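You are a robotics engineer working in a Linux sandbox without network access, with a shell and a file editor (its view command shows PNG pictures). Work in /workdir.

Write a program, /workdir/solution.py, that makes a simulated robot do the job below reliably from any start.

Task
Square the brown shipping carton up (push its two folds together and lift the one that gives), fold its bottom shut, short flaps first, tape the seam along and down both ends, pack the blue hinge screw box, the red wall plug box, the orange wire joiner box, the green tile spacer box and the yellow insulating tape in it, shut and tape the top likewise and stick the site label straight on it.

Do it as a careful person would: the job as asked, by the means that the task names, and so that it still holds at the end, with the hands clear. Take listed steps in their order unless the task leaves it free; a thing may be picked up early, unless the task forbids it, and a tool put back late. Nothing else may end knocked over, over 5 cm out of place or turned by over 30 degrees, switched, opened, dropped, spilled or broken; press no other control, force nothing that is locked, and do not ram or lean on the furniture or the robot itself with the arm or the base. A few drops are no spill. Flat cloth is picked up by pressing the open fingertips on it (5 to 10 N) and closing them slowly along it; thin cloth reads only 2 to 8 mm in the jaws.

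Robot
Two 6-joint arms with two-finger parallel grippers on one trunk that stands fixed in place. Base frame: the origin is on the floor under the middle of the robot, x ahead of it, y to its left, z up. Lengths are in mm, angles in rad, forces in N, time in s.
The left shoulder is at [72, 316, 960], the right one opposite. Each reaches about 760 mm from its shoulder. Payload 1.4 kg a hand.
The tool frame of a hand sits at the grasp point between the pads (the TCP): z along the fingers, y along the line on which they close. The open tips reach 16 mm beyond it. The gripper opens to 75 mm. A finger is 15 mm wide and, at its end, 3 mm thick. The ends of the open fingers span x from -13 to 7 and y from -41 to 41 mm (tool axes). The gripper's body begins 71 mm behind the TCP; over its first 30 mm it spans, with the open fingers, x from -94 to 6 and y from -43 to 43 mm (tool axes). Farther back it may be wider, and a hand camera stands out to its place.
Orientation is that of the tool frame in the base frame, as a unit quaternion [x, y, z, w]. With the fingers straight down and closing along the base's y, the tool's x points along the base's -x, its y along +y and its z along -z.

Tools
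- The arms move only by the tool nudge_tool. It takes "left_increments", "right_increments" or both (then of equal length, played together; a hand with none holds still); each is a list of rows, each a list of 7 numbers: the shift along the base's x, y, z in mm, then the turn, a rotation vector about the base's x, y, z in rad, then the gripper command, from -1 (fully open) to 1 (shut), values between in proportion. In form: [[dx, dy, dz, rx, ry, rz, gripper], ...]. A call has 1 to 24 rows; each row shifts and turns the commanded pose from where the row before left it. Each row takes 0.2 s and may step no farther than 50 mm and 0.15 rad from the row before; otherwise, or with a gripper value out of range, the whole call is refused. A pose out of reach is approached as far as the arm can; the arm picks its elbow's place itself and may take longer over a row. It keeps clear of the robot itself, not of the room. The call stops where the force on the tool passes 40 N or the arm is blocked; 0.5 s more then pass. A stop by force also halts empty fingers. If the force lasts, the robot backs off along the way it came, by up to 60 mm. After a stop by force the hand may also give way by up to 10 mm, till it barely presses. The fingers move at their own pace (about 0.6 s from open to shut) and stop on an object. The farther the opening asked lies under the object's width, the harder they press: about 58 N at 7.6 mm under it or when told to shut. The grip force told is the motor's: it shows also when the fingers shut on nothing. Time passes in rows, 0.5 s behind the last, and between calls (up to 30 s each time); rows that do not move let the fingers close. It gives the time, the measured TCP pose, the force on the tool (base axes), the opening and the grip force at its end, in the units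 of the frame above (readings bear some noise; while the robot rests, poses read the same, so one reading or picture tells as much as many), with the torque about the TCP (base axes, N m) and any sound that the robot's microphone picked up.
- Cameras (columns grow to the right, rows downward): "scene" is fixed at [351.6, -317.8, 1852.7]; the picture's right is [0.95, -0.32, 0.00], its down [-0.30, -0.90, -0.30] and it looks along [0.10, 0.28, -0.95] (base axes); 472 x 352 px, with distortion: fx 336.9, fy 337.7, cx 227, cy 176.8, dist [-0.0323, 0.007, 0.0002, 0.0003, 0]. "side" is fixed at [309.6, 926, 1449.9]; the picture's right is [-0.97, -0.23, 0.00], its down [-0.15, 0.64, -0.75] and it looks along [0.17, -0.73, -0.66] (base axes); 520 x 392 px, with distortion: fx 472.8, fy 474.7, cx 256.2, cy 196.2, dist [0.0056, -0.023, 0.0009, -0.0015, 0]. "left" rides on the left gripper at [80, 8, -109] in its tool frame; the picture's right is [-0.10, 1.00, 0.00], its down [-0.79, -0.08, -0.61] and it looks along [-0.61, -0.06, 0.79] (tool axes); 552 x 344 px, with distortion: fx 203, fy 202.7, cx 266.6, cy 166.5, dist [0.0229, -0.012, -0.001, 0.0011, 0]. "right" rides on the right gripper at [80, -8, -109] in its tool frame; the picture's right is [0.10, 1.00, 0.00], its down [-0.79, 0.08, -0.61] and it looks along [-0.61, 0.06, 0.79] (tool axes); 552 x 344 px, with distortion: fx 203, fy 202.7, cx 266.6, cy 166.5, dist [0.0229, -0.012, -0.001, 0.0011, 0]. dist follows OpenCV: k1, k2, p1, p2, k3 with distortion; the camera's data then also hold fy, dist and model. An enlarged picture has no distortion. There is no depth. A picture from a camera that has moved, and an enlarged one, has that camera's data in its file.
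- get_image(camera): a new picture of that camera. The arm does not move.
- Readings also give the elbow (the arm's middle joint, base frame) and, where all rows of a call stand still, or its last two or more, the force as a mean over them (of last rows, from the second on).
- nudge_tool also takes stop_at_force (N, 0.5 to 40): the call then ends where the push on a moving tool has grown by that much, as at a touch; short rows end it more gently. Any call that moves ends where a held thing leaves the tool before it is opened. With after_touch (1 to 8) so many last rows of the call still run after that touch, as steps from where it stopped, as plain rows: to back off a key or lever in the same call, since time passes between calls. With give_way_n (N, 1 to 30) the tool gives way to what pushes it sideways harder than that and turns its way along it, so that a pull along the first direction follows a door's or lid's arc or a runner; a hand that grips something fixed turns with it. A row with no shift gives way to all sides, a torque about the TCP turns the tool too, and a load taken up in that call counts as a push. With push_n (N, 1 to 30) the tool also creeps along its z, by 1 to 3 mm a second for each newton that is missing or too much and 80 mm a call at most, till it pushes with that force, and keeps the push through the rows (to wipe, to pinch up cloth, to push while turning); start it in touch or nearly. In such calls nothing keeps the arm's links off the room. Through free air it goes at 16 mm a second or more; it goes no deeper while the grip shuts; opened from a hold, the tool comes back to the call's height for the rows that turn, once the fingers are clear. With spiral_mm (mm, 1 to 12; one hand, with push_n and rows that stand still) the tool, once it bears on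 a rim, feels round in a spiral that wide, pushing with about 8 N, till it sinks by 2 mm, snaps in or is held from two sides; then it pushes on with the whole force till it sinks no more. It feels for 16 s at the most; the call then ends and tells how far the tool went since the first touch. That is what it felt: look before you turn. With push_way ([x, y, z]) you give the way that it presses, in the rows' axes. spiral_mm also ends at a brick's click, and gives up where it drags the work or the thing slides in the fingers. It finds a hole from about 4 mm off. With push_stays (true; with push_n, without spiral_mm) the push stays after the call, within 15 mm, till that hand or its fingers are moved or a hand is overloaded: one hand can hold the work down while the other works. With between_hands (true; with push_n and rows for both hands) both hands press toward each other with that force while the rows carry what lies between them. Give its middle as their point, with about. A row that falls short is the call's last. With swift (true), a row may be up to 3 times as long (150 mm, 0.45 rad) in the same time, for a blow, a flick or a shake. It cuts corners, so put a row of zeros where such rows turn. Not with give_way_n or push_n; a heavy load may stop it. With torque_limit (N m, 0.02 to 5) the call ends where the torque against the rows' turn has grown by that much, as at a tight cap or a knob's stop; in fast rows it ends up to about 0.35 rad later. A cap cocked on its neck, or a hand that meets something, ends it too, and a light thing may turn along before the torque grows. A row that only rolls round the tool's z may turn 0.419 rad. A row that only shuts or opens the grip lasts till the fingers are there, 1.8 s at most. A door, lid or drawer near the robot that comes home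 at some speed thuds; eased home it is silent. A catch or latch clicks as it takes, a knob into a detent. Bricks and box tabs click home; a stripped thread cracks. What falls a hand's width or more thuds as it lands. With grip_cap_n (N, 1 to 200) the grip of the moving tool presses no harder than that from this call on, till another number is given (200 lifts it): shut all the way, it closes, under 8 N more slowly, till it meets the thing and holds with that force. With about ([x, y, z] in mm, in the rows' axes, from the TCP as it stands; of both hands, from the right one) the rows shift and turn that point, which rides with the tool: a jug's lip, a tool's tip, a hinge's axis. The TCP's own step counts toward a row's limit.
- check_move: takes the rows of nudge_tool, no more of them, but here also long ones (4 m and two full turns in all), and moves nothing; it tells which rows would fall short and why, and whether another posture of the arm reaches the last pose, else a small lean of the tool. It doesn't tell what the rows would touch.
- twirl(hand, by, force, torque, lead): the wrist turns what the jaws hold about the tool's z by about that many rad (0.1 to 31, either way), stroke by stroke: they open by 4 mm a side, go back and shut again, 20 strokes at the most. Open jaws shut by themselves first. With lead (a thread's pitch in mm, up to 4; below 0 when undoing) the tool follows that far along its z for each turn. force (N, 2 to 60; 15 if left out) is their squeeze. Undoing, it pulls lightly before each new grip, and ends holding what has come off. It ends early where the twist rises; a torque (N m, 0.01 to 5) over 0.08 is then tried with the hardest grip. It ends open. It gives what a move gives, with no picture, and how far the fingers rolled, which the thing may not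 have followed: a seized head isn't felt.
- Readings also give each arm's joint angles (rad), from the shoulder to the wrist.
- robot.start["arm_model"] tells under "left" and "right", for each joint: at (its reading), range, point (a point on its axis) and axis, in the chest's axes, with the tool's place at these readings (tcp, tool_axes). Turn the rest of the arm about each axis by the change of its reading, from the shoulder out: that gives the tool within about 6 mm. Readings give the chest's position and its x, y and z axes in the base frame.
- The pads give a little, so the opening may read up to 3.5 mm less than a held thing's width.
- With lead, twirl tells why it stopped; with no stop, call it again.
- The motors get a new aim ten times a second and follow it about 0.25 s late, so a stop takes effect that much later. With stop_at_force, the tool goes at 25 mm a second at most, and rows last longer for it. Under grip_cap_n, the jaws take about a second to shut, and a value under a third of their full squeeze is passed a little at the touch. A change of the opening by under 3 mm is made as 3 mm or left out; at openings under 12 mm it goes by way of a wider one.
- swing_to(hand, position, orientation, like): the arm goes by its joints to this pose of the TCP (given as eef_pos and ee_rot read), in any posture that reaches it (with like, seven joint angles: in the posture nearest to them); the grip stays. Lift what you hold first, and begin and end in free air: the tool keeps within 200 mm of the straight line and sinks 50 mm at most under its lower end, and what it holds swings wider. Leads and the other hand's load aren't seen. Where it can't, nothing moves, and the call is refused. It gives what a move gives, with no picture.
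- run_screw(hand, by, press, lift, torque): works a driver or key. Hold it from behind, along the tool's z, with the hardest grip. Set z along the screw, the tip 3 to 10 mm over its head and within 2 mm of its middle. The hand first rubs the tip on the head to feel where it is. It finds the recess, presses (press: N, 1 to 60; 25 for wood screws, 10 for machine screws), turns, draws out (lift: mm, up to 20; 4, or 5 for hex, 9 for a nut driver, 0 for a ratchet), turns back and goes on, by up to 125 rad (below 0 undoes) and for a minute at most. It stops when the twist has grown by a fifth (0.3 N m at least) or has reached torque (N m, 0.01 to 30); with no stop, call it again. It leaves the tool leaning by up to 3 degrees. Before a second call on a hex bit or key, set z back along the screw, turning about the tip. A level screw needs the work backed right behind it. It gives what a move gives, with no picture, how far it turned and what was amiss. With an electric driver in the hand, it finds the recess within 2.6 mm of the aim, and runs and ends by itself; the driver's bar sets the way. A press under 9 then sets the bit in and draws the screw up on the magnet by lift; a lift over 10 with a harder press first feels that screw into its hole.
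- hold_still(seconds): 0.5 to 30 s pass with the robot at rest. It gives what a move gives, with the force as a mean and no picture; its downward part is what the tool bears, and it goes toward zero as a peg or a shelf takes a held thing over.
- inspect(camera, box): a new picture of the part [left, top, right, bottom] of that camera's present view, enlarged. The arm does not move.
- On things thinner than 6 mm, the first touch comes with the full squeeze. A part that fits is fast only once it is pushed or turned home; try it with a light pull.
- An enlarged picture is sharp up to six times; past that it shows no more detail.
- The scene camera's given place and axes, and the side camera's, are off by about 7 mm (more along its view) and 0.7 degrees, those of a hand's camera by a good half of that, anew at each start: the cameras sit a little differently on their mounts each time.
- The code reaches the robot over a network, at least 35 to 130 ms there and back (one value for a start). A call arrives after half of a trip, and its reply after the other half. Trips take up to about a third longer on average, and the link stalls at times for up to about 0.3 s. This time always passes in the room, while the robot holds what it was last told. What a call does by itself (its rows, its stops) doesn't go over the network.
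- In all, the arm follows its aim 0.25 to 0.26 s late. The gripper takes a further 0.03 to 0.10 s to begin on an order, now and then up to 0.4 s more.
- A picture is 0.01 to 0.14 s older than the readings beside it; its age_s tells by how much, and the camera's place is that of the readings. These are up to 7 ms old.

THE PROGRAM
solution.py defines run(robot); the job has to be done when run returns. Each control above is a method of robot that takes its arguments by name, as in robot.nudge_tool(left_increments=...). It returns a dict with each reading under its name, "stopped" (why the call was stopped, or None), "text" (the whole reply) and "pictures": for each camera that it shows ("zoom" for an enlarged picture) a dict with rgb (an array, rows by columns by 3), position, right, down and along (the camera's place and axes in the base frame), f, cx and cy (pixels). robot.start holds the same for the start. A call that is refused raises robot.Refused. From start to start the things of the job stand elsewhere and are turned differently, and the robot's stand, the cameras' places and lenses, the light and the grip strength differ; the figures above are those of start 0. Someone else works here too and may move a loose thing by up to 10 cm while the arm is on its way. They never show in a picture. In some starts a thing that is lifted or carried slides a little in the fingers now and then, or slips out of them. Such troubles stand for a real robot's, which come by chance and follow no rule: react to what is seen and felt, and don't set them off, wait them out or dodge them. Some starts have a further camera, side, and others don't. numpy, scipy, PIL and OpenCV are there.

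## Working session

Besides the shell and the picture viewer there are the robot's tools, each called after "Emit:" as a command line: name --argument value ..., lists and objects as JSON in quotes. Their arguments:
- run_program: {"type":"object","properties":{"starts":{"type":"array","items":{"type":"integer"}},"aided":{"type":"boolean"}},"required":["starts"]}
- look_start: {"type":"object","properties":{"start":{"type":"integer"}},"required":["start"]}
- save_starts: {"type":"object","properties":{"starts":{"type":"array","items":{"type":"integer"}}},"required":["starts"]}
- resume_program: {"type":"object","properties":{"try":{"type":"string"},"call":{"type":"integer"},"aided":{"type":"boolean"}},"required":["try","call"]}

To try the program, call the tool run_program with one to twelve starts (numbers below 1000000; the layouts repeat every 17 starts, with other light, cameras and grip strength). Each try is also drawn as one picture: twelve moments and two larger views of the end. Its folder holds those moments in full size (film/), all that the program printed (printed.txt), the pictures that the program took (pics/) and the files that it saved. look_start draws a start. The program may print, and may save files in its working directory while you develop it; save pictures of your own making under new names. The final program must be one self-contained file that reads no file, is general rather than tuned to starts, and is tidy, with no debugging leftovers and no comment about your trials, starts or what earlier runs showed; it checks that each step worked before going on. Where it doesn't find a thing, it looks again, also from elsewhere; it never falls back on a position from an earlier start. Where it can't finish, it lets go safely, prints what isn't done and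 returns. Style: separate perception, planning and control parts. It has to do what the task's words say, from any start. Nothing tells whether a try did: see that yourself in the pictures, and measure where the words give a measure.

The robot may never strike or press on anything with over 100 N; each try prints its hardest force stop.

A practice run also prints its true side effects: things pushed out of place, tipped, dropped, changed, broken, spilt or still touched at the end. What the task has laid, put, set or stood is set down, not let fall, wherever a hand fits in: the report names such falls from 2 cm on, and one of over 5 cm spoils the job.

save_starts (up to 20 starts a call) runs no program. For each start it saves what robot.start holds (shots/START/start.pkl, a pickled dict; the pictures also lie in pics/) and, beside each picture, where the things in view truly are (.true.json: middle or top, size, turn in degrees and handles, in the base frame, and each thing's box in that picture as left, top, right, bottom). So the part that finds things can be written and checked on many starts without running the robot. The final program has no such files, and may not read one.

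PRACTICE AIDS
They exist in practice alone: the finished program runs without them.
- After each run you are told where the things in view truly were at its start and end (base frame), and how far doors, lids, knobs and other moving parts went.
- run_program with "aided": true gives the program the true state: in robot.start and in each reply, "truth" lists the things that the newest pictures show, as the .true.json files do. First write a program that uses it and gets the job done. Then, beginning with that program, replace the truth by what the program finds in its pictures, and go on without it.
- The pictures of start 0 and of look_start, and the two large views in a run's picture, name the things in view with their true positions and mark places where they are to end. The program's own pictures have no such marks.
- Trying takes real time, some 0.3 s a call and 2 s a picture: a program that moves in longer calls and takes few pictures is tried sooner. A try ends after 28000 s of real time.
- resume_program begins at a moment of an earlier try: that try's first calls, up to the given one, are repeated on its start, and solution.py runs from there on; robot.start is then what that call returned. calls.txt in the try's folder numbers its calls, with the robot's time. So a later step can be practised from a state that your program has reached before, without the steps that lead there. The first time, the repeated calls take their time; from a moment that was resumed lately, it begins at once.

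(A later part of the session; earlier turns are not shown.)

```bash
cd /workdir && awk '/^== /{on=($2==15||$2==16||$2==17)} on' runs/095_start85/log.txt | sed 's/ e(.*) F/ F/' | cut -c1-190 | head -120
```

```text
== 15 packing the red wall plug box (resume at 422, t=562)
#426 approach_goods:2 L(287 511 1064) F(-0 -0 -1) w74.5
#428 approach_goods:12 L(383 508 832) F(0 -0 0) w74.5
#431 pick_up:2 L(393 505 799) F(-0 0 1) w74.5
#433 pick_up:3 L(400 501 759) F(1 0 1) w74.5
#435 pick_up:5 L(401 501 758) F(1 1 1) w53.9
#437 pick_up:10 L(388 500 815) F(0 0 -1) w53.9
#439 set_down:6 L(407 -39 1016) F(-5 3 -4) w54.1
#441 set_down:7 L(409 -47 836) F(5 -3 -1) w54.1
#443 set_down:8 L(401 -75 824) F(-4 2 14) w53.9 | S(433 -10) y-1.0 s1 (1 1 -0 -7)
#445 set_down:10 L(402 -76 823) F(-2 2 19) w54.0
#447 set_down:12 L(406 -42 1014) F(3 -3 2) w53.9 | S(433 -10) y-1.0 s1 (1 1 -0 -1)
   !! step failed: the red wall plug box does not go down into its place
#449 wait:1
#451 recover:10 L(406 -42 1017) F(-1 1 -2) w53.9
#453 recover:10 R(288 -512 1060) F(0 -1 1) w0.0
#455 recover:16 R(287 -513 1061) F(-1 1 -1) w0.0
#457 recover:16 L(290 511 1067) F(2 1 2) w53.9
== 15 packing the red wall plug box (resume at 457, t=602)
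   SEEN S(436 -9) y-0.7 s1 (1 2 0 -1)  TRUE S(433 -10) y-1.0 s1 (1 1 -0 -1) fits (1.07) 1 1.07
#460 set_down:6 L(408 -44 1018) F(-3 2 -3) w53.9
#462 set_down:7 L(403 -46 839) F(-4 3 -1) w53.9
#464 set_down:8 L(403 -66 819) F(1 -1 12) w54.0 | S(433 -10) y-1.0 s1 (1 1 -0 -3)
#466 set_down:10 L(403 -76 814) F(-1 -1 14) w53.9 | S(433 -10) y-1.0 s1 (1 1 -0 -8)
#468 set_down:12 L(406 -44 1014) F(0 0 -2) w53.9 | S(433 -10) y-1.0 s1 (1 1 -0 -1)
   !! step failed: the red wall plug box does not go down into its place
#470 wait:1
#472 recover:10 L(404 -47 1016) F(-2 1 -2) w53.9
#474 recover:10 R(287 -512 1059) F(1 -2 2) w0.0
#476 recover:16 R(287 -513 1063) F(-2 1 -2) w0.0
#478 recover:16 L(289 511 1069) F(0 1 -0) w53.9
== 15 packing the red wall plug box (resume at 478, t=628)
   SEEN S(436 -9) y-0.7 s1 (1 2 0 -1)  TRUE S(433 -10) y-1.0 s1 (1 1 -0 -1) fits (1.06) 1 1.06
#481 set_down:6 L(404 -38 1018) F(4 -3 2) w53.9
#483 set_down:7 L(406 -45 833) F(2 -2 0) w53.9
#485 set_down:8 L(408 -69 799) F(1 -1 7) w54.0 | S(433 -10) y-1.0 s1 (1 1 -0 -7)
#487 set_down:10 L(411 -71 788) F(-0 1 6) w53.9 | S(433 -10) y-1.0 s1 (1 1 -0 -9)
#489 set_down:12 L(404 -40 1015) F(5 -3 2) w53.9 | S(434 -11) y-1.0 s1 (1 1 -0 -1)
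   !! step failed: the red wall plug box does not go down into its place
#491 wait:1
#493 recover:10 L(403 -42 1018) F(-1 0 -1) w53.9
#495 recover:10 R(286 -512 1060) F(1 -1 1) w0.0
#497 recover:16 R(286 -512 1062) F(-1 1 -2) w0.0
#499 recover:16 L(291 510 1067) F(2 1 2) w53.9
== 15 packing the red wall plug box (resume at 499, t=654)
   SEEN S(437 -9) y-0.8 s1 (1 2 0 -1)  TRUE S(434 -11) y-1.0 s1 (1 1 -0 -1) fits (1.06) 1 1.06
#502 set_down:6 L(412 -38 1020) F(1 -2 1) w53.9
#504 set_down:7 L(416 -49 837) F(4 -4 -0) w53.9
#506 set_down:8 L(412 -57 781) F(1 -1 2) w54.0
#508 set_down:10 L(414 -59 775) F(1 -2 2) w54.0
#510 set_down:19 L(413 -58 773) F(-1 0 1) w63.9
#512 set_down:20 L(409 -38 1009) F(-4 3 -2) w63.9
#514 carton:4 L(290 512 1067) F(0 -1 1) w63.9
   SEEN S(436 -9) y-0.9 s1 (1 2 0 -2)  TRUE S(434 -11) y-1.0 s1 (1 1 -0 -1) fits (1.01) 1 1.01
== 16 packing the orange wire joiner box (resume at 514, t=678)
#518 approach_goods:2 L(288 511 1066) F(0 1 1) w74.8
#520 approach_goods:12 L(660 344 815) F(-5 2 0) w74.8
#523 pick_up:2 L(685 350 788) F(-5 -0 0) w74.8
#525 pick_up:3 L(706 358 757) F(-6 -1 1) w74.8
#527 pick_up:5 L(706 359 755) F(2 0 2) w47.5
#529 pick_up:10 L(675 350 801) F(2 0 -1) w47.5
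#531 set_down:6 L(387 302 830) F(2 0 -1) w47.5
#533 set_down:7 L(389 302 822) F(0 1 1) w47.5
#535 set_down:8 L(390 298 761) F(0 -0 0) w47.5
#537 set_down:19 L(393 298 763) F(0 0 0) w57.4
#539 set_down:20 L(387 301 831) F(-1 1 -2) w57.4
== 16 packing the orange wire joiner box (resume at 539, t=702)
#541 carton:4 L(290 511 1063) F(-0 -1 -2) w57.4
   SEEN S(436 -9) y-0.8 s1 (1 1 0 -1)  TRUE S(434 -11) y-1.0 s1 (1 1 -0 -1) fits (1.01) 1 1.01
#544 approach_goods:2 L(289 511 1066) F(-0 -0 -1) w75.0
#546 approach_goods:12 L(419 300 830) F(-3 -0 0) w75.0
#549 pick_up:2 L(416 299 796) F(0 0 1) w75.0
#551 pick_up:3 L(415 299 756) F(0 0 0) w75.0
#553 pick_up:5 L(413 298 754) F(-0 1 0) w47.2
#555 pick_up:10 L(413 298 813) F(1 0 -2) w47.2
#557 set_down:6 L(472 1 1017) F(2 -3 1) w47.2
#559 set_down:7 L(479 -11 840) F(3 -3 -0) w47.2
#561 set_down:8 L(486 -4 767) F(4 -3 0) w47.2
#563 set_down:19 L(488 -4 773) F(2 -1 0) w57.3
#565 set_down:20 L(472 2 1011) F(5 -5 2) w57.3
#567 carton:4 L(289 511 1065) F(2 0 1) w57.3
   SEEN S(444 -9) y-0.9 s1 (-4 6 0 -2)  TRUE S(434 -11) y-1.0 s1 (1 1 -0 -1) fits (0.98 1.01 0.84 1.02) 27 1.02
   !! carton seen wrongly
== 17 packing the green tile spacer box (resume at 567, t=740)
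#573 approach_goods:2 L(289 512 1065) F(0 -0 0) w75.0
#575 approach_goods:12 L(526 283 830) F(-4 0 1) w75.0
#578 pick_up:2 L(525 285 794) F(2 -1 1) w75.0
#580 pick_up:3 L(527 288 755) F(0 -0 1) w75.0
#582 pick_up:5 L(525 288 752) F(-2 0 1) w52.9
#584 pick_up:10 L(523 287 811) F(-4 1 -1) w52.9
#586 set_down:6 L(425 19 1011) F(-1 2 -1) w52.8
#588 set_down:7 L(419 8 831) F(-4 5 -2) w52.8
#590 set_down:8 L(421 1 795) F(3 -2 10) w52.9
#592 set_down:10 L(421 0 793) F(1 -0 14) w52.9
#594 set_down:12 L(424 17 1008) F(-1 0 -2) w52.9
   !! step failed: the green tile spacer box does not go down into its place
#596 wait:1
#598 recover:10 L(424 19 1006) F(-2 1 -3) w52.9
#600 recover:10 R(286 -511 1060) F(-1 -1 1) w0.0
#602 recover:16 R(287 -513 1062) F(-1 2 -3) w0.0
#604 recover:16 L(288 513 1067) F(1 0 0) w52.9
== 17 packing the green tile spacer box (resume at 604, t=784)
   SEEN S(442 -9) y-1.1 s2 (-3 5 0 -2)  TRUE S(434 -11) y-1.0 s1 (1 1 -0 -1) fits (0.96 0.97 0.97 0.84) 27 0.98
   !! carton seen wrongly
#609 set_down:6 L(416 10 1009) F(-1 1 -3) w52.9
#611 set_down:7 L(414 1 835) F(3 -3 -1) w52.9
#613 set_down:8 L(413 4 793) F(1 -2 11) w52.9
#615 set_down:10 L(413 3 794) F(-0 -3 14) w52.9
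#617 set_down:12 L(418 9 1005) F(-1 2 -2) w52.9
   !! step failed: the green tile spacer box does not go down into its place
#619 wait:1
#621 recover:10 L(416 8 1005) F(0 1 -1) w52.9
#623 recover:10 R(286 -512 1060) F(0 -0 2) w0.0
#625 recover:16 R(286 -513 1061) F(0 0 -1) w0.0
#627 recover:16 L(289 512 1066) F(1 -0 0) w52.9
== 17 packing the green tile spacer box (resume at 627, t=815)
#629 carton:4 R(286 -513 1061) F(1 1 -1) w0.0
   SEEN S(442 -9) y-1.1 s2 (-3 6 0 -1)  TRUE S(434 -11) y-1.0 s1 (1 1 -0 -1) fits (0.97 0.96 1.01 0.79) 27 1.01
   !! carton seen wrongly
#634 set_down:6 L(426 10 1012) F(0 -0 1) w52.9
```

```bash
cd /workdir && grep -n "^def \|^class " src/p_steps.py src/n_work.py src/q_run.py src/h_eyes.py | cut -c1-120; sed -n '/^def note_goods/,/^def take_gun/p' src/p_steps.py | head -190
```

```text
src/p_steps.py:9:def find_flat_carton(views):
src/p_steps.py:15:def look_round(w):
src/p_steps.py:45:def things_found(w):
src/p_steps.py:52:def slide_flat_carton(w):
src/p_steps.py:66:def flat_carton_placed(w):
src/p_steps.py:73:def pin_lower_layer(w, carton, press):
src/p_steps.py:92:def square_up(w):
src/p_steps.py:120:def squared(w):
src/p_steps.py:124:def stand_up(w):
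src/p_steps.py:142:def standing(w):
src/p_steps.py:146:def carry_by_short_flaps(w, carton, target):
src/p_steps.py:160:def take_by_end_walls(w, K, x, z, press, turned=False):
src/p_steps.py:168:def pliable(carton):
src/p_steps.py:173:def put_on_site(w, site=SITE):
src/p_steps.py:188:def on_site(w):
src/p_steps.py:197:def swing_over(w):
src/p_steps.py:214:def swung_over(w):
src/p_steps.py:224:def fold_short_flap(w, hand):
src/p_steps.py:240:def short_flap_folded(w, hand):
src/p_steps.py:244:def fold_long_flaps(w):
src/p_steps.py:284:def long_flaps_folded(w):
src/p_steps.py:294:def note_gun_held(w, held):
src/p_steps.py:299:def measure_gun(w):
src/p_steps.py:309:def survey_gun(w):
src/p_steps.py:333:def sight_gun(w):
src/p_steps.py:351:def grip_handle(w, grip, opening, force):
src/p_steps.py:363:def carry_gun(w, grip, opening, held, release, lying):
src/p_steps.py:385:def push_gun(w, start, end, lying):
src/p_steps.py:392:def move_gun(w):
src/p_steps.py:404:def gun_ready(w):
src/p_steps.py:414:def take_gun(w):
src/p_steps.py:428:def gun_in_hand(w):
src/p_steps.py:432:def roll(w, K, *stations, step=12.0, **slant):
src/p_steps.py:437:def tape_right_half(w, carton, K, held):
src/p_steps.py:456:def tape_left_half(w, carton, K, held):
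src/p_steps.py:479:def put_gun_back(w):
src/p_steps.py:492:def tape_shut(w):
src/p_steps.py:509:def taped(w):
src/p_steps.py:525:def note_goods(w, chart, misfit=WELL_SEEN):
src/p_steps.py:537:def search_goods(w, goods):
src/p_steps.py:543:def approach_goods(w, goods, planner):
src/p_steps.py:573:def pick_up(w, goods, plan):
src/p_steps.py:586:def set_down(w, goods, places):
src/p_steps.py:609:def move_goods(w, goods, planner):
src/p_steps.py:617:def pack(w, goods):
src/p_steps.py:631:def packed(w, goods):
src/p_steps.py:646:def sight_label(w):
src/p_steps.py:659:def peel_label(w, place):
src/p_steps.py:678:def straightened(w, place):
src/p_steps.py:686:def stick_label(w):
src/p_steps.py:718:def labelled(w):
src/n_work.py:13:class Work:
src/q_run.py:6:def for_one(name, act, done, which, tries=4):
src/q_run.py:10:def closing(end):
src/q_run.py:32:def let_go(w):
src/q_run.py:49:def run(robot):
src/h_eyes.py:6:class Eyes:
def note_goods(w, chart, misfit=WELL_SEEN):
    """Notes those of the things yet to be packed that the chart shows on the table, and gives them; a glimpse will do near a known place."""
    room, seen = w.room, {}
    for goods in (goods for goods in GOODS if goods not in room.packed):
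        found = find_goods(chart, goods)
        glimpsed = found.misfit < 2.5 * WELL_SEEN and goods in room.goods and 15 < norm(found.pose.p - room.goods[goods].p) < 110
        if (found.misfit < misfit or glimpsed) and not room.carton.covers(found.pose.p):
            seen[goods] = found.pose
    room.goods.update(seen)
    return seen


def search_goods(w, goods):
    """Looks for a thing all over the left side of the table; True if it is found."""
    w.room.goods.pop(goods, None)
    return any(goods in note_goods(w, Chart(views, *AREA['left'], TABLE_Z), 2 * WELL_SEEN) for views in w.sweep('left'))


def approach_goods(w, goods, planner):
    """Brings the open hand over a thing and looks at it, till it and its neighbours are where they were expected; gives the plan."""
    w.arms.grip({'left': 75})
    if w.failed_picks and goods in w.room.goods:
        w.face('left', w.room.goods[goods] * lattice(220, 220))
        note_goods(w, w.eyes.chart('left', w.room.goods[goods].p, 220))
    for look in range(5):
        require(goods in w.room.goods or search_goods(w, goods), 'the %s is not to be found' % goods.name)
        expected, plan = dict(w.room.goods), planner(w.arms.model['left'], w.room, goods, w.failed_picks)
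        aimed, hover = expected[goods], plan.pick.backed(HOVER)
        from_hover = look < 3 and (hover * w.arms.model['left'].mount).p[2] > aimed.p[2] + 80  # else the camera would look along the table
        if from_hover:
            w.travel('left', hover)
        else:
            w.face('left', aimed * lattice(130, 130))
        chart = w.eyes.chart('left', aimed.p, 220)
        note_goods(w, chart)
        pose, misfit = find_goods(chart, goods)
        crowded = look < 2 and any(norm(w.room.goods[other].p - expected.get(other, aimed).p) > 15 for other in neighbours(w.room, goods))
        if pose and not crowded and norm(pose.p - aimed.p) < 10 and (goods.round or abs(wrap(pose.yaw - aimed.yaw, 180)) < 6):
            if not from_hover:
                w.travel('left', hover)
            return plan._replace(pick=plan.pick.moved((pose.p - aimed.p) * (misfit < WELL_SEEN)))
        if misfit < 2 * WELL_SEEN:
            w.room.goods[goods] = pose
        else:
            del w.room.goods[goods]
    raise Trouble('the %s is not to be made out from the hand' % goods.name)


def pick_up(w, goods, plan):
    arms, (_, width, height) = w.arms, goods.size
    arms.go('left', plan.pick.backed(35), step=15)
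    arms.go_on('left', [plan.pick], step=12)
    require(norm(arms.read('left').p - plan.pick.p) < 10, 'the fingers do not get round the %s' % goods.name)
    arms.grip({'left': 0}, cap=14, rows=5)
    require(height - 6 < arms.width('left') < width + 7, 'the %s is not between the fingers' % goods.name)
    held = plan.grip.inv()
    arms.load['left'] = Load(held, placed(goods_balls(goods), held), held.p, 1.0, goods)
    del w.room.goods[goods]
    arms.go('left', [plan.pick.moved(8 * Z), plan.pick.backed(50).moved(8 * Z)], step=15)


def set_down(w, goods, places):
    arms, room = w.arms, w.room
    opened = Space(arms.model['left'], hand_balls(goods.size[1] + SPARE), room.boxes())
    pose, _, place = setting_down(opened, goods, arms.load['left'].pose.inv(), places)
    inside = room.carton.covers(place.p)
    way = w.space('left').way_up(pose.moved(2 * Z), 238 if inside else 70)
    w.travel('left', way[-1], room.boxes() + [over_flaps(room.carton)])
    arms.go('left', way[:4:-1], step=16)
    arms.go_on('left', way[4::-1], step=12)
    if arms.read('left').p[2] > pose.p[2] + 7:
        arms.shift('left', -min(14, arms.read('left').p[2] - pose.p[2]) * Z, step=7)
    if arms.read('left').p[2] > pose.p[2] + 15:
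        arms.go('left', way[3:], step=20)
        raise Trouble('the %s does not go down into its place' % goods.name)
    arms.load['left'] = None
    if inside:
        room.packed[goods] = room.carton.pose.inv() * place
    else:
        room.goods[goods] = place
    arms.grip({'left': arms.width('left') + SPARE + 2}, rows=2)
    arms.go('left', way[1:], step=20, loose=True)


def move_goods(w, goods, planner):
    plan = approach_goods(w, goods, planner)
    w.failed_picks.append(plan.pick)
    pick_up(w, goods, plan)
    w.failed_picks.clear()
    set_down(w, goods, plan.places)


def pack(w, goods):
    """Sets a thing into the carton; first brings back a carton that is astray, and moves off a neighbour that seems to be in the way."""
    carton, load = w.carton(), w.arms.load['left']
    astray = norm(SITE - carton[:2]) > 50 or abs(carton.yaw) > 12
    if load:
        places = [(carton.pose * slot).moved(wobble(w.attempt, 6)) for slot in slots(goods)]
        return set_down(w, load.goods, clearing(w.room, load.goods) if astray or load.goods != goods else places)
    if astray:
        w.try_out(PLACING)
    if len(w.failed_picks) in (3, 5) and neighbours(w.room, goods):
        move_goods(w, neighbours(w.room, goods)[0], plan_moving_aside)
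    move_goods(w, goods, plan_packing)


def packed(w, goods):
    """Whether the thing shows inside the carton or, having been left there, nowhere else."""
    room = w.room
    if w.arms.load['left'] or goods in room.goods:
        return False
    carton, left_at = w.carton(), room.packed.pop(goods, None)
    spots = left_at * (corners((30, 20, 0)) + goods.size[2] / 2 * Z) if left_at else corners((110, 170, 0))
    if shows_goods(w.see('left', carton.pose * spots), carton, goods) or left_at and not search_goods(w, goods):
        room.packed[goods] = left_at or slots(goods)[0]
    return goods in room.packed


# ======================================================================================
# CONTROL: the label
# ======================================================================================
def sight_label(w):
    """Looks at the label on its feeder from the hand; if it is not there, at that whole side of the table."""
    for _ in range(3):
        aimed = w.room.feeder
        view = w.look('right', aimed * lattice(170, 130), enlarged=False)
        found = find_label(Chart([view], aimed.p[:2] - 200, aimed.p[:2] + 200, LABEL_Z, step=1.0))
        if found.misfit < WELL_SEEN:
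            w.room.feeder = found.pose
            return found.pose
        w.room.feeder = w.search('right', find_label, LABEL_Z) or aimed
    raise Trouble('the label is not on its feeder')


def peel_label(w, place):
    """Pinches the label's free end, short of the feeder's lip, and peels it off upward."""
    arms, feeder = w.arms, sight_label(w)
    pitch, azimuth = label_approach(w.space('right', w.room.boxes(without=('feeder', 'carton'))), feeder, place)
    arms.grip({'left': 0, 'right': 30})
    before = on_label_end(feeder, LABEL_GRIP + 3 * w.attempt, 0, azimuth, pitch, 35)
    w.travel('right', before)
    arms.settle('right', before)
    arms.shift('right', 35 * before.R[:, 2], step=10)
    for _ in range(4):
        arms.grip({'right': 0}, cap=20, rows=6)
        if arms.width('right') < 2.5:
            w.label_hold = azimuth, pitch
            return arms.shift('right', 110 * Z, step=8, loose=True)
        arms.grip({'right': 30}, rows=3)
        arms.shift('right', -6 * feeder.R[:, 0])
    raise Trouble('the fingers do not shut on the label')


def straightened(w, place):
    """The place to aim at for the label, which hangs from the fingers over it, to come to lie straight in that place."""
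    plane = level_pose(*place.p[:2], w.arms.tip('right')[2] + 10, place.yaw)
    label, misfit = find_hanging_label(w.eyes.chart('scene', plane.p, 110, plane.p[2] - 35), plane)
    off = misfit < WELL_SEEN and plane.inv() * label
    return place * level_pose(off.p[0], 0, 0, 0) * off.inv() if off and abs(off.yaw) < 20 and abs(off.p[1]) < 30 else place


def stick_label(w):
    """Takes the label unless the fingers have it already, lays it on the carton and presses it on."""
    arms, place = w.arms, label_place(w.carton().pose)
    if not w.label_hold:
        peel_label(w, place)
    azimuth, pitch = w.label_hold
    arms.load['right'] = Load(Pose(), vec(0, 0, 50, 65)[None], TIP, 0.0)
    over = on_label_end(place, LABEL_GRIP + 15, 102, azimuth, pitch)
    w.travel('right', over)
    arms.settle('right', over)
    aim = straightened(w, place)
    over = on_label_end(aim, LABEL_GRIP + 15, 102, azimuth, pitch)
    arms.go('right', over, step=8, turn=3)
    arms.settle('right', over)
    aim = aim.moved(arms.goal['right'].p - over.p)
    arms.load['right'] = None
    arms.go('right', [on_label_end(aim, LABEL_GRIP + x, z, azimuth, pitch) for x, z in ((15, 55), (7, 38), (2, 20), (0, 9))], step=8)

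    def dab(*spots):
        arms.go('left', [on_label(place, x, y, z, press) for x, y in spots for z, press in ((20, 0), (2, 6), (2, 6), (20, 0))], step=15)

    w.travel('left', on_label(place, 45, 0, 40))
    dab((45, 0), (25, 0))
    arms.go('left', [on_label(place, 5, 0, 20), on_label(place, 5, 0, 2, 10)], step=15)
    w.label_hold = None
    arms.grip({'right': 14}, rows=3)
    arms.go('right', [on_label_end(aim, x, z, azimuth, pitch) for x, z in ((-55, 14), (-100, 14), (-120, 40))], step=6, loose=True)
    arms.go('left', on_label(place, 5, 0, 20))
    dab((-12, 0), (-30, 0), (-48, 0))
```

```bash
cd /workdir && grep -n "^def \|^[A-Z_, ]* = " src/k_poses.py | cut -c1-110 | sed -n 1,200p | tr '\n' ';' | cut -c1-3500; echo; sed -n '/^def slots/,/^def label_place/p' src/k_poses.py
```

```text
6:SITE = vec(440, -15)  # where the carton stands while it is closed and packed: within both hands' reach;7:PARKED = vec(-1.45, -0.15, 1.75, 1.45, 1.57, 0);8:READY = vec(-0.75, -0.1, 1.55, 1.2, 1.57, 0);9:CALIBRATION_JOINTS = ((-0.46, 0.4, 2.04, 0.77, 0.91, 1.79), (0.0, 0.45, 1.3, 1.25, 1.57, 0.6), (0.72, 0.9, 1;12:CORNER = vec(5, 0, 16)  # the shut fingertips' corner on the camera's side;13:END_FLAP = {'left': LEFT, 'right': RIGHT};16:def touch(frame, point, axes, force=(0, 0, 0), tip=TIP):;21:def wobble(attempt, size):;26:def flap_axes(flap, angle):;31:def on_flap(flap, angle, out, gap=0.0, y=0.0):;38:def flat_site(room, arms):;58:def on_flat_carton(carton, hand, height, force=(0, 0, 0)):;64:def wedge(carton, x, z, force=(0, 0, 0)):;69:def at_right_fold(carton, y, z, force=(0, 0, 0), lean=0.2):;73:def raising_wall(carton, angle, force=(0, 0, 0)):;79:def on_top_flap(K, bend):;85:def astride_top_flap(K):;89:def before_top_flap(K):;93:def tipping_up(carton):;97:        R = rot(Z,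 (1 - t) * carton.yaw) @ rot(Y, angle - 90);104:def on_standing_flap(carton, hand):;109:def on_end_wall(K, hand, x, z, gap=0.0, press=0.0, lift=0.0, pitch=8, azimuth=68):;115:def end_wall_slant(space, K, x, z):;124:def stopping(K, hand, gap=0.0, press=0.0):;129:def on_short_flap(K, hand, angle, gap=2.0, push=0.0):;136:def folding_short_flap(K, hand, angle):;142:def bridging(K, height, press=0.0):;149:def on_far_flap_end(K, angle, bending=False):;157:def on_far_flap(K, angle, gap=3.0, press=0.0, pull=0.0):;161:def on_near_flap(K, angle, gap=3.0, press=0.0):;166:def folding_near_flap(K, angle):;172:PALM_OPENING = 60;175:def palm(K, x, y, azimuth, height=0.0, force=(0, 0, 0)):;185:GUN_GRIP = vec(-29, 0, 7)  # where on its handle the gun is taken;186:PADS = vec(-3, 0, 6)       # where in the tool frame it pivots between the fingers;188:GUN_SWING = ((0, 90), (4, 90), (11, 88), (19, 80), (26, 70), (33, 55), (39, 36), (45, 19), (52, 9), (60, 2;190:RIGHTING = {0: ((0,), 0, (0, 0)), 90: ((35, 48), 0, (0, 0)), 270: ((-35, -48), 0, (0, 0)), 180: ((-100,), ;191:GUN_SHOWN = Pose((450, -500, 960), rot(X, 80) @ rot(Y, 90)) * GUN_HELD.inv()  # the hand that holds it low;192:ROLLER_AIM = ((-END - 10, -110, 20, 110, END + 10), (5, 14, 7.5, 8.5, 11))  # along the seam: how far the ;193:SWAY = {'right': 5.5, 'left': -4.5}  # how far a carton that stands on its flaps yields to the palm while ;194:ROLLER_SHIFTS = (0, 7, -7, 13, -13)  # across the seam: the first pass, and those that follow one that mis;195:LABEL_GRIP = -41.0  # how far along the label, from its middle, the fingertips reach;198:def gun_grip(gun):;202:def room_beside_handle(room, gun, opening):;206:def opening_for_gun(room, gun):;211:def gun_place(room, gun):;222:def hand_ease(arm, pose, opening, boxes, other_arm):;228:def plan_carrying_gun(arm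, room, home, other_arm, failed):;260:def plan_pushing_gun(arm, room, home, other_arm):;281:def tilting_gun(lying, pivot, slope, pitch, borne):;287:def hoisting_gun(gun):;292:def lowering_gun(home, held):;301:def seam_frame(carton, half, passes):;306:def rolling(K, held, y, z, lean, force=(0, 0, 0), azimuth=0.0, skew=0.0):;314:def left_end_skew(space, left_joints, K, held):;325:def label_place(K):;329:def on_label_end(label, x, z, azimuth, pitch=18.0, back=0.0):;334:def label_approach(space, feeder, place):;345:def on_label(label, x, y, z, press=0.0):;352:FLOOR = 2 * CARD - TOP  # height of the carton's floor in its frame;353:SPARE = 8               # by how much the fingers open 

def slots(goods):
    """The poses, in the carton's frame, that a thing may be packed in."""
    return [level_pose(x, y, FLOOR + under + goods.size[2] / 2, 90) for x, y, under in SPOTS[goods]]


def goods_balls(goods):
    length, width, height = goods.size
    if goods.round:
        return np.column_stack([ring((0, 0, 0), (length - height) / 2)[::3], np.full(11, height / 2)])
    ends = corners(vec(length, width, height) - 8)
    return np.vstack([beads(a, b, 4, 15) for a, b in zip(ends[:4], ends[4:])])


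def grips(goods):
    """Ways to hold a thing across its width, from above, each with how awkward it is."""
    height = goods.size[2]
    for tilt, along in itertools.product((-3, 0, 5, 10, 15, 20, 25, 30, 40, 50), (0,) if goods.round else (-26, -13, 0, 13, 26)):
        rise = max(height / 2 - 3 - tilt / 10, 20 - height / 2 + 6 * sin(abs(tilt)))
        yield abs(tilt) / 15 + abs(along) / 20, Pose((along, 0, rise), heading(90 - tilt, 180))


def setting_down(space, goods, grip, places):
    """The easiest tool pose that sets a thing down at one of the places, if need be tipped on its lower edge; its ease and the place."""
    poses = [((place * Pose(R=rot(X, lean))).moved(goods.size[1] / 2 * sin(abs(lean)) * Z) * grip, lean, place)
             for place in places for lean in (0, -6, 6, -12, 12, -18, 18)]
    return max(((pose, space.ease(pose, 7) - abs(lean) / 12, place) for pose, lean, place in poses), key=lambda way: way[1])


def plan_taking(arm, room, goods, places, failed):
    """Of the grips that suit setting a thing down at one of the places, the best for taking it, and unlike picks that have failed."""
    boxes, lying = room.boxes(without=(goods,)), room.goods[goods]
    picking, placing = Space(arm, hand_balls(75), boxes), Space(arm, hand_balls(goods.size[1] + SPARE), boxes)
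    options = [(setting_down(placing, goods, grip, places)[1], strain, grip) for strain, grip in grips(goods)]
    least, plans = max(option[0] for option in options) - 4, []
    for place_ease, strain, grip in options:
        for turn, lean in itertools.product(range(0, 360, 20 if goods.round else 180), (0, -8, 8, -16, 16, -24, 24)):
            if place_ease > least:
                pick = lying * Pose(R=rot(Z, turn) @ rot(X, lean)) * grip
                lowest = min((pick * vec(-3, side, 16))[2] for side in (-39, 39))
                pick = pick.moved(max(0, TABLE_Z + 4 - lowest) * Z)
                ease = min(picking.ease(pick, 7), picking.ease(pick.backed(HOVER), 7)) - lean ** 2 / (20 if goods.round else 80)
                ease -= 3 * sum(norm(pick.p - other.p) < 15 and pick.angle_to(other) < 12 for other in failed)
                plans.append((ease + place_ease - strain, Taking(ease, grip, pick, places)))
    return max(plans, key=lambda plan: plan[0])[1]


def over_flaps(carton):
    """The space over the standing flaps that a carried thing keeps out of, since it may hang lower than it was taken."""
    return Box(carton.pose * Pose((LONG_HINGE + FLAP) * Z), (2 * FLANK, 2 * END, 80))


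def clearing(room, goods):
    """Poses at a free spot of the table near the left arm, where a thing can be set down to take it anew."""
    others = Obstacles(room.boxes(without=(goods,)))
    spots = [vec(x, y, TABLE_Z + goods.size[2] / 2) for x in range(390, 560, 20) for y in range(220, 420, 20)]
    spot = max(spots, key=lambda spot: min(105, others.clearance(np.append(spot, 0)[None])) - norm(spot[:2] - (440, 300)) / 20)
    return [level_pose(*spot, yaw) for yaw in (180, 150, 210)]


def neighbours(room, goods):
    """The things on the table that lie near enough to one to hinder the fingers, the nearest first."""
    apart = {other: norm(pose.p - room.goods[goods].p) for other, pose in room.goods.items() if other != goods} if goods in room.goods else {}
    return sorted((other for other in apart if apart[other] < 110), key=apart.get)


def plan_moving_aside(arm, room, goods, failed):
    return plan_taking(arm, room, goods, clearing(room, goods), failed)


def plan_packing(arm, room, goods, failed):
    """How to take a thing, and where to put it: in the carton or, if no grip suits that, nearer on the table."""
    direct = plan_taking(arm, room, goods, [room.carton.pose * slot for slot in slots(goods)], failed)
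    roundabout = direct if direct.ease > 0 else plan_moving_aside(arm, room, goods, failed)
    plan = roundabout if roundabout.ease > direct.ease + 3 else direct
    require(plan.ease > -20, 'the %s is out of reach' % goods.name)
    return plan
```

```bash
cd /workdir && cat src/z_dev.py | head -150 | cut -c1-170; cat exp/g13.py exp/g15.py | cut -c1-170 | head -90
```

```text
# ---- development layer (never part of the final program) ----
import glob, io, os, pickle, sys, time, traceback
np.set_printoptions(precision=0, suppress=True, linewidth=220)
_LOG = open('log.txt', 'w')
SLOW = RENUMBER = None; TRIES = 4
LAST_STEP, SNAP, SNAP_CAMS, ASSIST, FORCE = 99, None, ('side',), set(), set()
def log(*a):
    print(*a, file=_LOG); _LOG.flush()
def fmt(v, k=0): return '(' + ' '.join('%.*f' % (k, x) for x in v) + ')'
def cfmt(c): return 'none' if c is None else '%s%s y%.1f s%.0f %s' % ('L' if c.lying else 'S', fmt(c[:2]), c.yaw, c.shear, fmt(c.upper))
def where():
    fr = sys._getframe(2)
    while fr.f_back and (fr.f_code.co_name in ('go', 'go_on', 'shift', 'settle', 'travel', 'roll', 'stand_back', 'dab', 'move', 'play', 'grip', 'picture', 'chart', 'look'
        last = fr.f_code.co_name; fr = fr.f_back
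    return '%s:%d' % (fr.f_code.co_name, fr.f_lineno - fr.f_code.co_firstlineno)
def true_carton(T, top):
    f = T.get('carton')
    if not f: return None
    walls = sorted((t for k, t in T.items() if k.endswith(' wall')), key=lambda t: -t['n'])
    now = 2 if not walls else walls[0]['now'] if 'back' not in walls[0]['name'] else 180 - walls[0]['now']
    shear, yaw, lying = (90 - now if top else now - 90), wrap(f['yaw'] + 90, 180), f['tilt'] < 45 or f['tilt'] > 135
    if lying: d = vec(0, -2 * INNER_W * sin(shear) if top else 0, 0)
    else: d = vec(INNER_W * cos(shear) + CARD / 2, INNER_W * sin(shear), 0) * (-1 if top else 1)
    p = f['centre'] + rot(Z, yaw) @ d
    names = ('back', 'front', 'left', 'right') if top else ('front', 'back', 'left', 'right')
    upper = tuple(T.get('carton %s %s flap' % (n, 'top' if top else 'bottom'), {}).get('now', 0) for n in names)
    return Carton(p[0], p[1], yaw, lying, FLAT if shear < -85 else shear, upper, FOLDED if top else UP)

class Spy:
    def __init__(self, robot):
        self._r = robot; self.start = robot.start; self.Refused = robot.Refused
        self.n = self.moved_at = 0; self.truth = {}; self.w = None; self.shown = ''; self.hist = []; self.busy = False
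        self._take(robot.start)
    def _take(self, r):
        for t in r.get('truth', []): self.truth[t['name'].replace('brown shipping ', '')] = dict(t, n=self.n)
    def top(self):
        T = self.truth
        return bool(self.w and self.w.room.carton and self.w.room.carton.lower == FOLDED)
    def carton(self, top=None): return true_carton(self.truth, self.top() if top is None else top)
    def __getattr__(self, name):
        f = getattr(self._r, name)
        def call(**kw):
            r = f(**kw); self.n += 1; self._take(r); at = where()
            if name == 'check_move':
                if 'fall short' in r['text']: log('#%d %s w0.0 CHECK %s' % (self.n, at, r['text'][:150].replace('\n', ' ')))
                return r
            self.hist.append((self.n, name, at, kw, {k: v for k, v in r.items() if k != 'pictures'}))
            if name in ('nudge_tool', 'hold_still'):
                self.moved_at = self.n; A = self.w.arms; s = ''
                extra = [l for l in r['text'].split('\n') if not l.startswith(('left_', 'right_', 'chest', 'time_s')) and 'joints allow' not in l and 'stops so far' not i
                for h in HANDS:
                    if h + '_increments' in kw:
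                        P = A.model[h].tool(np.delete(np.array(r[h + '_joint angles'], float), 2))
                        s += ' %s%s e%s F%s w%.1f' % (h[0].upper(), fmt(P * TIP), fmt(P * TIP - A.goal[h] * TIP), fmt(r[h + '_wrist_force']), r[h + '_grip_width'])
                c = self.carton(); t = self.truth.get('carton')
                c = c and cfmt(c) + (' tilt%d' % t['tilt'] if t['tilt'] not in (0, 90, 180) else '')
                log('#%d %s%s%s' % (self.n, at, s, ' | ' + c if c and c != self.shown else ''), *extra); self.shown = c
            return r
        return call
    def snap(self, name, cam='side', at=None, size=520):
        if cam not in HANDS and cam not in self.cams: cam = 'scene'
        if cam in HANDS: p = self.get_image(camera=cam)['pictures'][cam]; v = View(p, self.w.eyes.place(cam))
        else:
            at = vec(*self.w.room.carton[:2], 850) if at is None else at
            p = self.inspect(camera=cam, box=View(self.cams[cam]).window(corners((size * .6,) * 3) + at))['pictures']['zoom']
            v = View(p, self.w.eyes.scene if cam == 'scene' else None)
        cv2.imwrite('s%04d_%s_%s.png' % (self.n, name.replace(':', '-'), cam), p['rgb'][..., ::-1])
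        return v

def _dump(obj, name):
    class P(pickle.Pickler):
        def persistent_id(self, o):
            if o is SPY: return 'robot'
            if isinstance(o, type) and globals().get(o.__name__) is o: return o.__name__
    import copyreg
    def enc(o):
        if o is SPY: return ('@robot',)
        if isinstance(o, tuple) and hasattr(o, '_fields'): return ('@nt', type(o).__name__, [enc(x) for x in o])
        if isinstance(o, tuple): return ('@t', [enc(x) for x in o])
        if isinstance(o, list): return [enc(x) for x in o]
        if isinstance(o, dict): return ('@d', [(enc(k), enc(v)) for k, v in o.items()])
        if globals().get(type(o).__name__) is type(o):
            if id(o) in memo: return ('@ref', id(o))
            memo[id(o)] = o
            return ('@o', type(o).__name__, id(o), {k: enc(v) for k, v in o.__dict__.items()})
        return o
    memo = {}
    pickle.dump(enc(obj), open(name, 'wb'))
def _load(name, robot=None):
    memo = {}
    def dec(o):
        if isinstance(o, list): return [dec(x) for x in o]
        if not isinstance(o, tuple): return o
        if o[0] == '@robot': return robot
        if o[0] == '@nt': return globals()[o[1]](*dec(o[2]))
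        if o[0] == '@t': return tuple(dec(o[1]))
        if o[0] == '@d': return {dec(k): dec(v) for k, v in o[1]}
        if o[0] == '@ref': return memo[o[1]]
        x = memo[o[2]] = object.__new__(globals()[o[1]]); x.__dict__.update({k: dec(v) for k, v in o[3].items()}); return x
    return dec(pickle.load(open(name, 'rb')))
def _key(r): return '%.1f_%d' % (r['time_s'], round(1000 * sum(abs(x) for h in HANDS for x in r[h + '_joint angles'])))

_picture = Eyes.picture
def _pic(self, camera, points=None):
    v = _picture(self, camera, points)
    _dump(dict(view=v, truth=SPY.truth, balls=self.hidden(), tools={h: self.body.read(h) for h in HANDS}, room=SPY.w.room, guesses=SPY.w.guesses,
               widths={h: self.body.width(h) for h in HANDS}), 'p%04d_%s_%s.pkl' % (SPY.n, where().split(':')[0], camera))
    return v
Eyes.picture = _pic
FITS = []; _fit = fit_carton
def fit_carton(*a, **k):
    r = _fit(*a, **k); FITS.append(r[1]); return r
_carton = Eyes.carton
def _see_carton(self, guesses, *a, **k):
    try: c = _carton(self, guesses, *a, **k)
    except Trouble:
        if 'carton' not in ASSIST: raise
        c = None
    t = SPY.carton(c.lower == FOLDED if c else guesses[0].lower == FOLDED)
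    log('   SEEN', cfmt(c), ' TRUE', cfmt(t), 'fits', fmt(FITS[:4], 2), len(FITS), '%.2f' % max(FITS)); FITS.clear()
    if t and min(t.upper) > 85: t = t.but(upper=FOLDED)
    if t and c and (norm(np.subtract(c[:2], t[:2])) > 8 or abs(c.yaw - t.yaw) > 2.5 or abs(c.shear - t.shear) > 4 or np.abs(np.subtract(c.upper, t.upper))[:2 if min(t.upp
        log('   !! carton seen wrongly'); c = None if 'carton' in ASSIST else c
    return c or t
Eyes.carton = _see_carton
_move = Arms.move
def _moved(self, goals, **k):
    at = where(); legs = [goals]
    if SLOW and re.search(SLOW, at) and sys._getframe(2).f_code.co_name != 'travel':
        G = {h: g if isinstance(g, list) else [g] for h, g in goals.items()}
        legs = [{h: g[min(i, len(g) - 1)] for h, g in G.items()} for i in range(max(map(len, G.values())))]
    for leg in legs:
        try: _move(self, leg, **k)
        finally:
            if SNAP and re.search(SNAP, at):
                for cam in SNAP_CAMS: SPY.snap(at, cam)
Arms.move = _moved
_require = require
def require(c, why):
    if not c: log('   !! TROUBLE at', where(), why)
    _require(c, why)
def report_things(w):
    T = SPY.truth; s = []
    for g, p in w.room.goods.items():
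        t = T.get(g.name)
        if t: s.append('%s %s %.0f' % (g.name[:3], fmt(p.p - t['centre']), wrap(p.yaw - t['yaw'], 180)))
    t = T.get('red tape gun')
    if t and w.room.gun: s.append('gun %s %.1f' % (fmt((w.room.gun * vec(90, 17, 0)) - t['centre']), wrap(w.room.gun.yaw - t['yaw'])))
def _gun_truth(tag):
    t = SPY.truth['red tape gun']; log('   GUN', tag, fmt(t['handles'][0]), 'yaw', t['yaw'], 'tilt', t['tilt'], 'fresh' if t['n'] >= SPY.n - 1 else 'old')
_cg, _pg, _sg = carry_gun, push_gun, sight_gun
def carry_gun(w, grip, opening, held, release, lying):
    log('   CARRY', fmt(w.room.gun.inv() * grip.p), opening, 'roll', roll_of(w.room.gun), '->', fmt(lying.p), round(lying.yaw), roll_of(lying)); _cg(w, grip, opening, hel
def push_gun(w, a, b, lying):
    log('   PUSH ->', fmt(lying.p)); _pg(w, a, b, lying)
def sight_gun(w):
    g = _sg(w); _gun_truth('seen %s %d r%d true' % (fmt(g.p), g.yaw, roll_of(g))); return g

_play = Arms.play; _INJ = {}
def _inject(self, aims, loose=False, **k):
    w = SPY.w
    if 'right' in aims and self.load['right'] and self.load['right'].weight > 3 and self.width('right') < 27 and INJECT(w) and not _INJ.get('done'):
        rng = np.random.default_rng(int(abs(w.room.feeder.p[0]) * 1000))
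        _INJ['rows'] = _INJ.get('rows', 0) + len(aims['right'][:24]); over = _INJ['rows'] - rng.integers(10, 260)
        if over > 0:
            _INJ['done'] = True; n = max(1, len(aims['right'][:24]) - over)
            _play(self, {h: p[:n] for h, p in aims.items()}, loose, **k); self.opening['right'] = 27
            try: _play(self, {h: (p[n:n + 2] or p[-1:]) for h, p in aims.items()}, True)
            finally: log('   INJECTED SLIP'); self.grip({'right': 0}, rows=3); SPY.snap('dropped', 'scene', at=vec(500, -200, 780), size=900); _gun_truth('dropped'); self
            raise Trouble('injected slip')
    return _play(self, aims, loose, **k)
Arms.play = _inject
_st = straightened
def _label_truth():
    l, c = SPY.truth['site label'], SPY.truth['carton inside']; return '%s yaw %.0f' % (fmt(np.subtract(l['centre'], c['top'])[:2]), wrap(l['yaw'] - c['yaw'], 90))
def straightened(w, place):
    aim = _st(w, place); d = aim.inv() * place; log('   LABEL seen off', fmt(d.p), '%.1f' % d.yaw, 'true', _label_truth()); return aim
_lb = labelled
def labelled(w):
    r = _lb(w); log('   LABEL at', _label_truth(), r); return r
STEPS[26] = STEPS[26]._replace(done=labelled)
_gr = Arms.grip
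def _grip(self, openings, cap=None, rows=1):
    look = LABEL_SNAPS and cap == 20 and list(openings) == ['right']
    if look: SPY.snap('open', 'right')
    _gr(self, openings, cap, rows)
    if look: SPY.snap('shut', 'right')
Arms.grip = _grip
```

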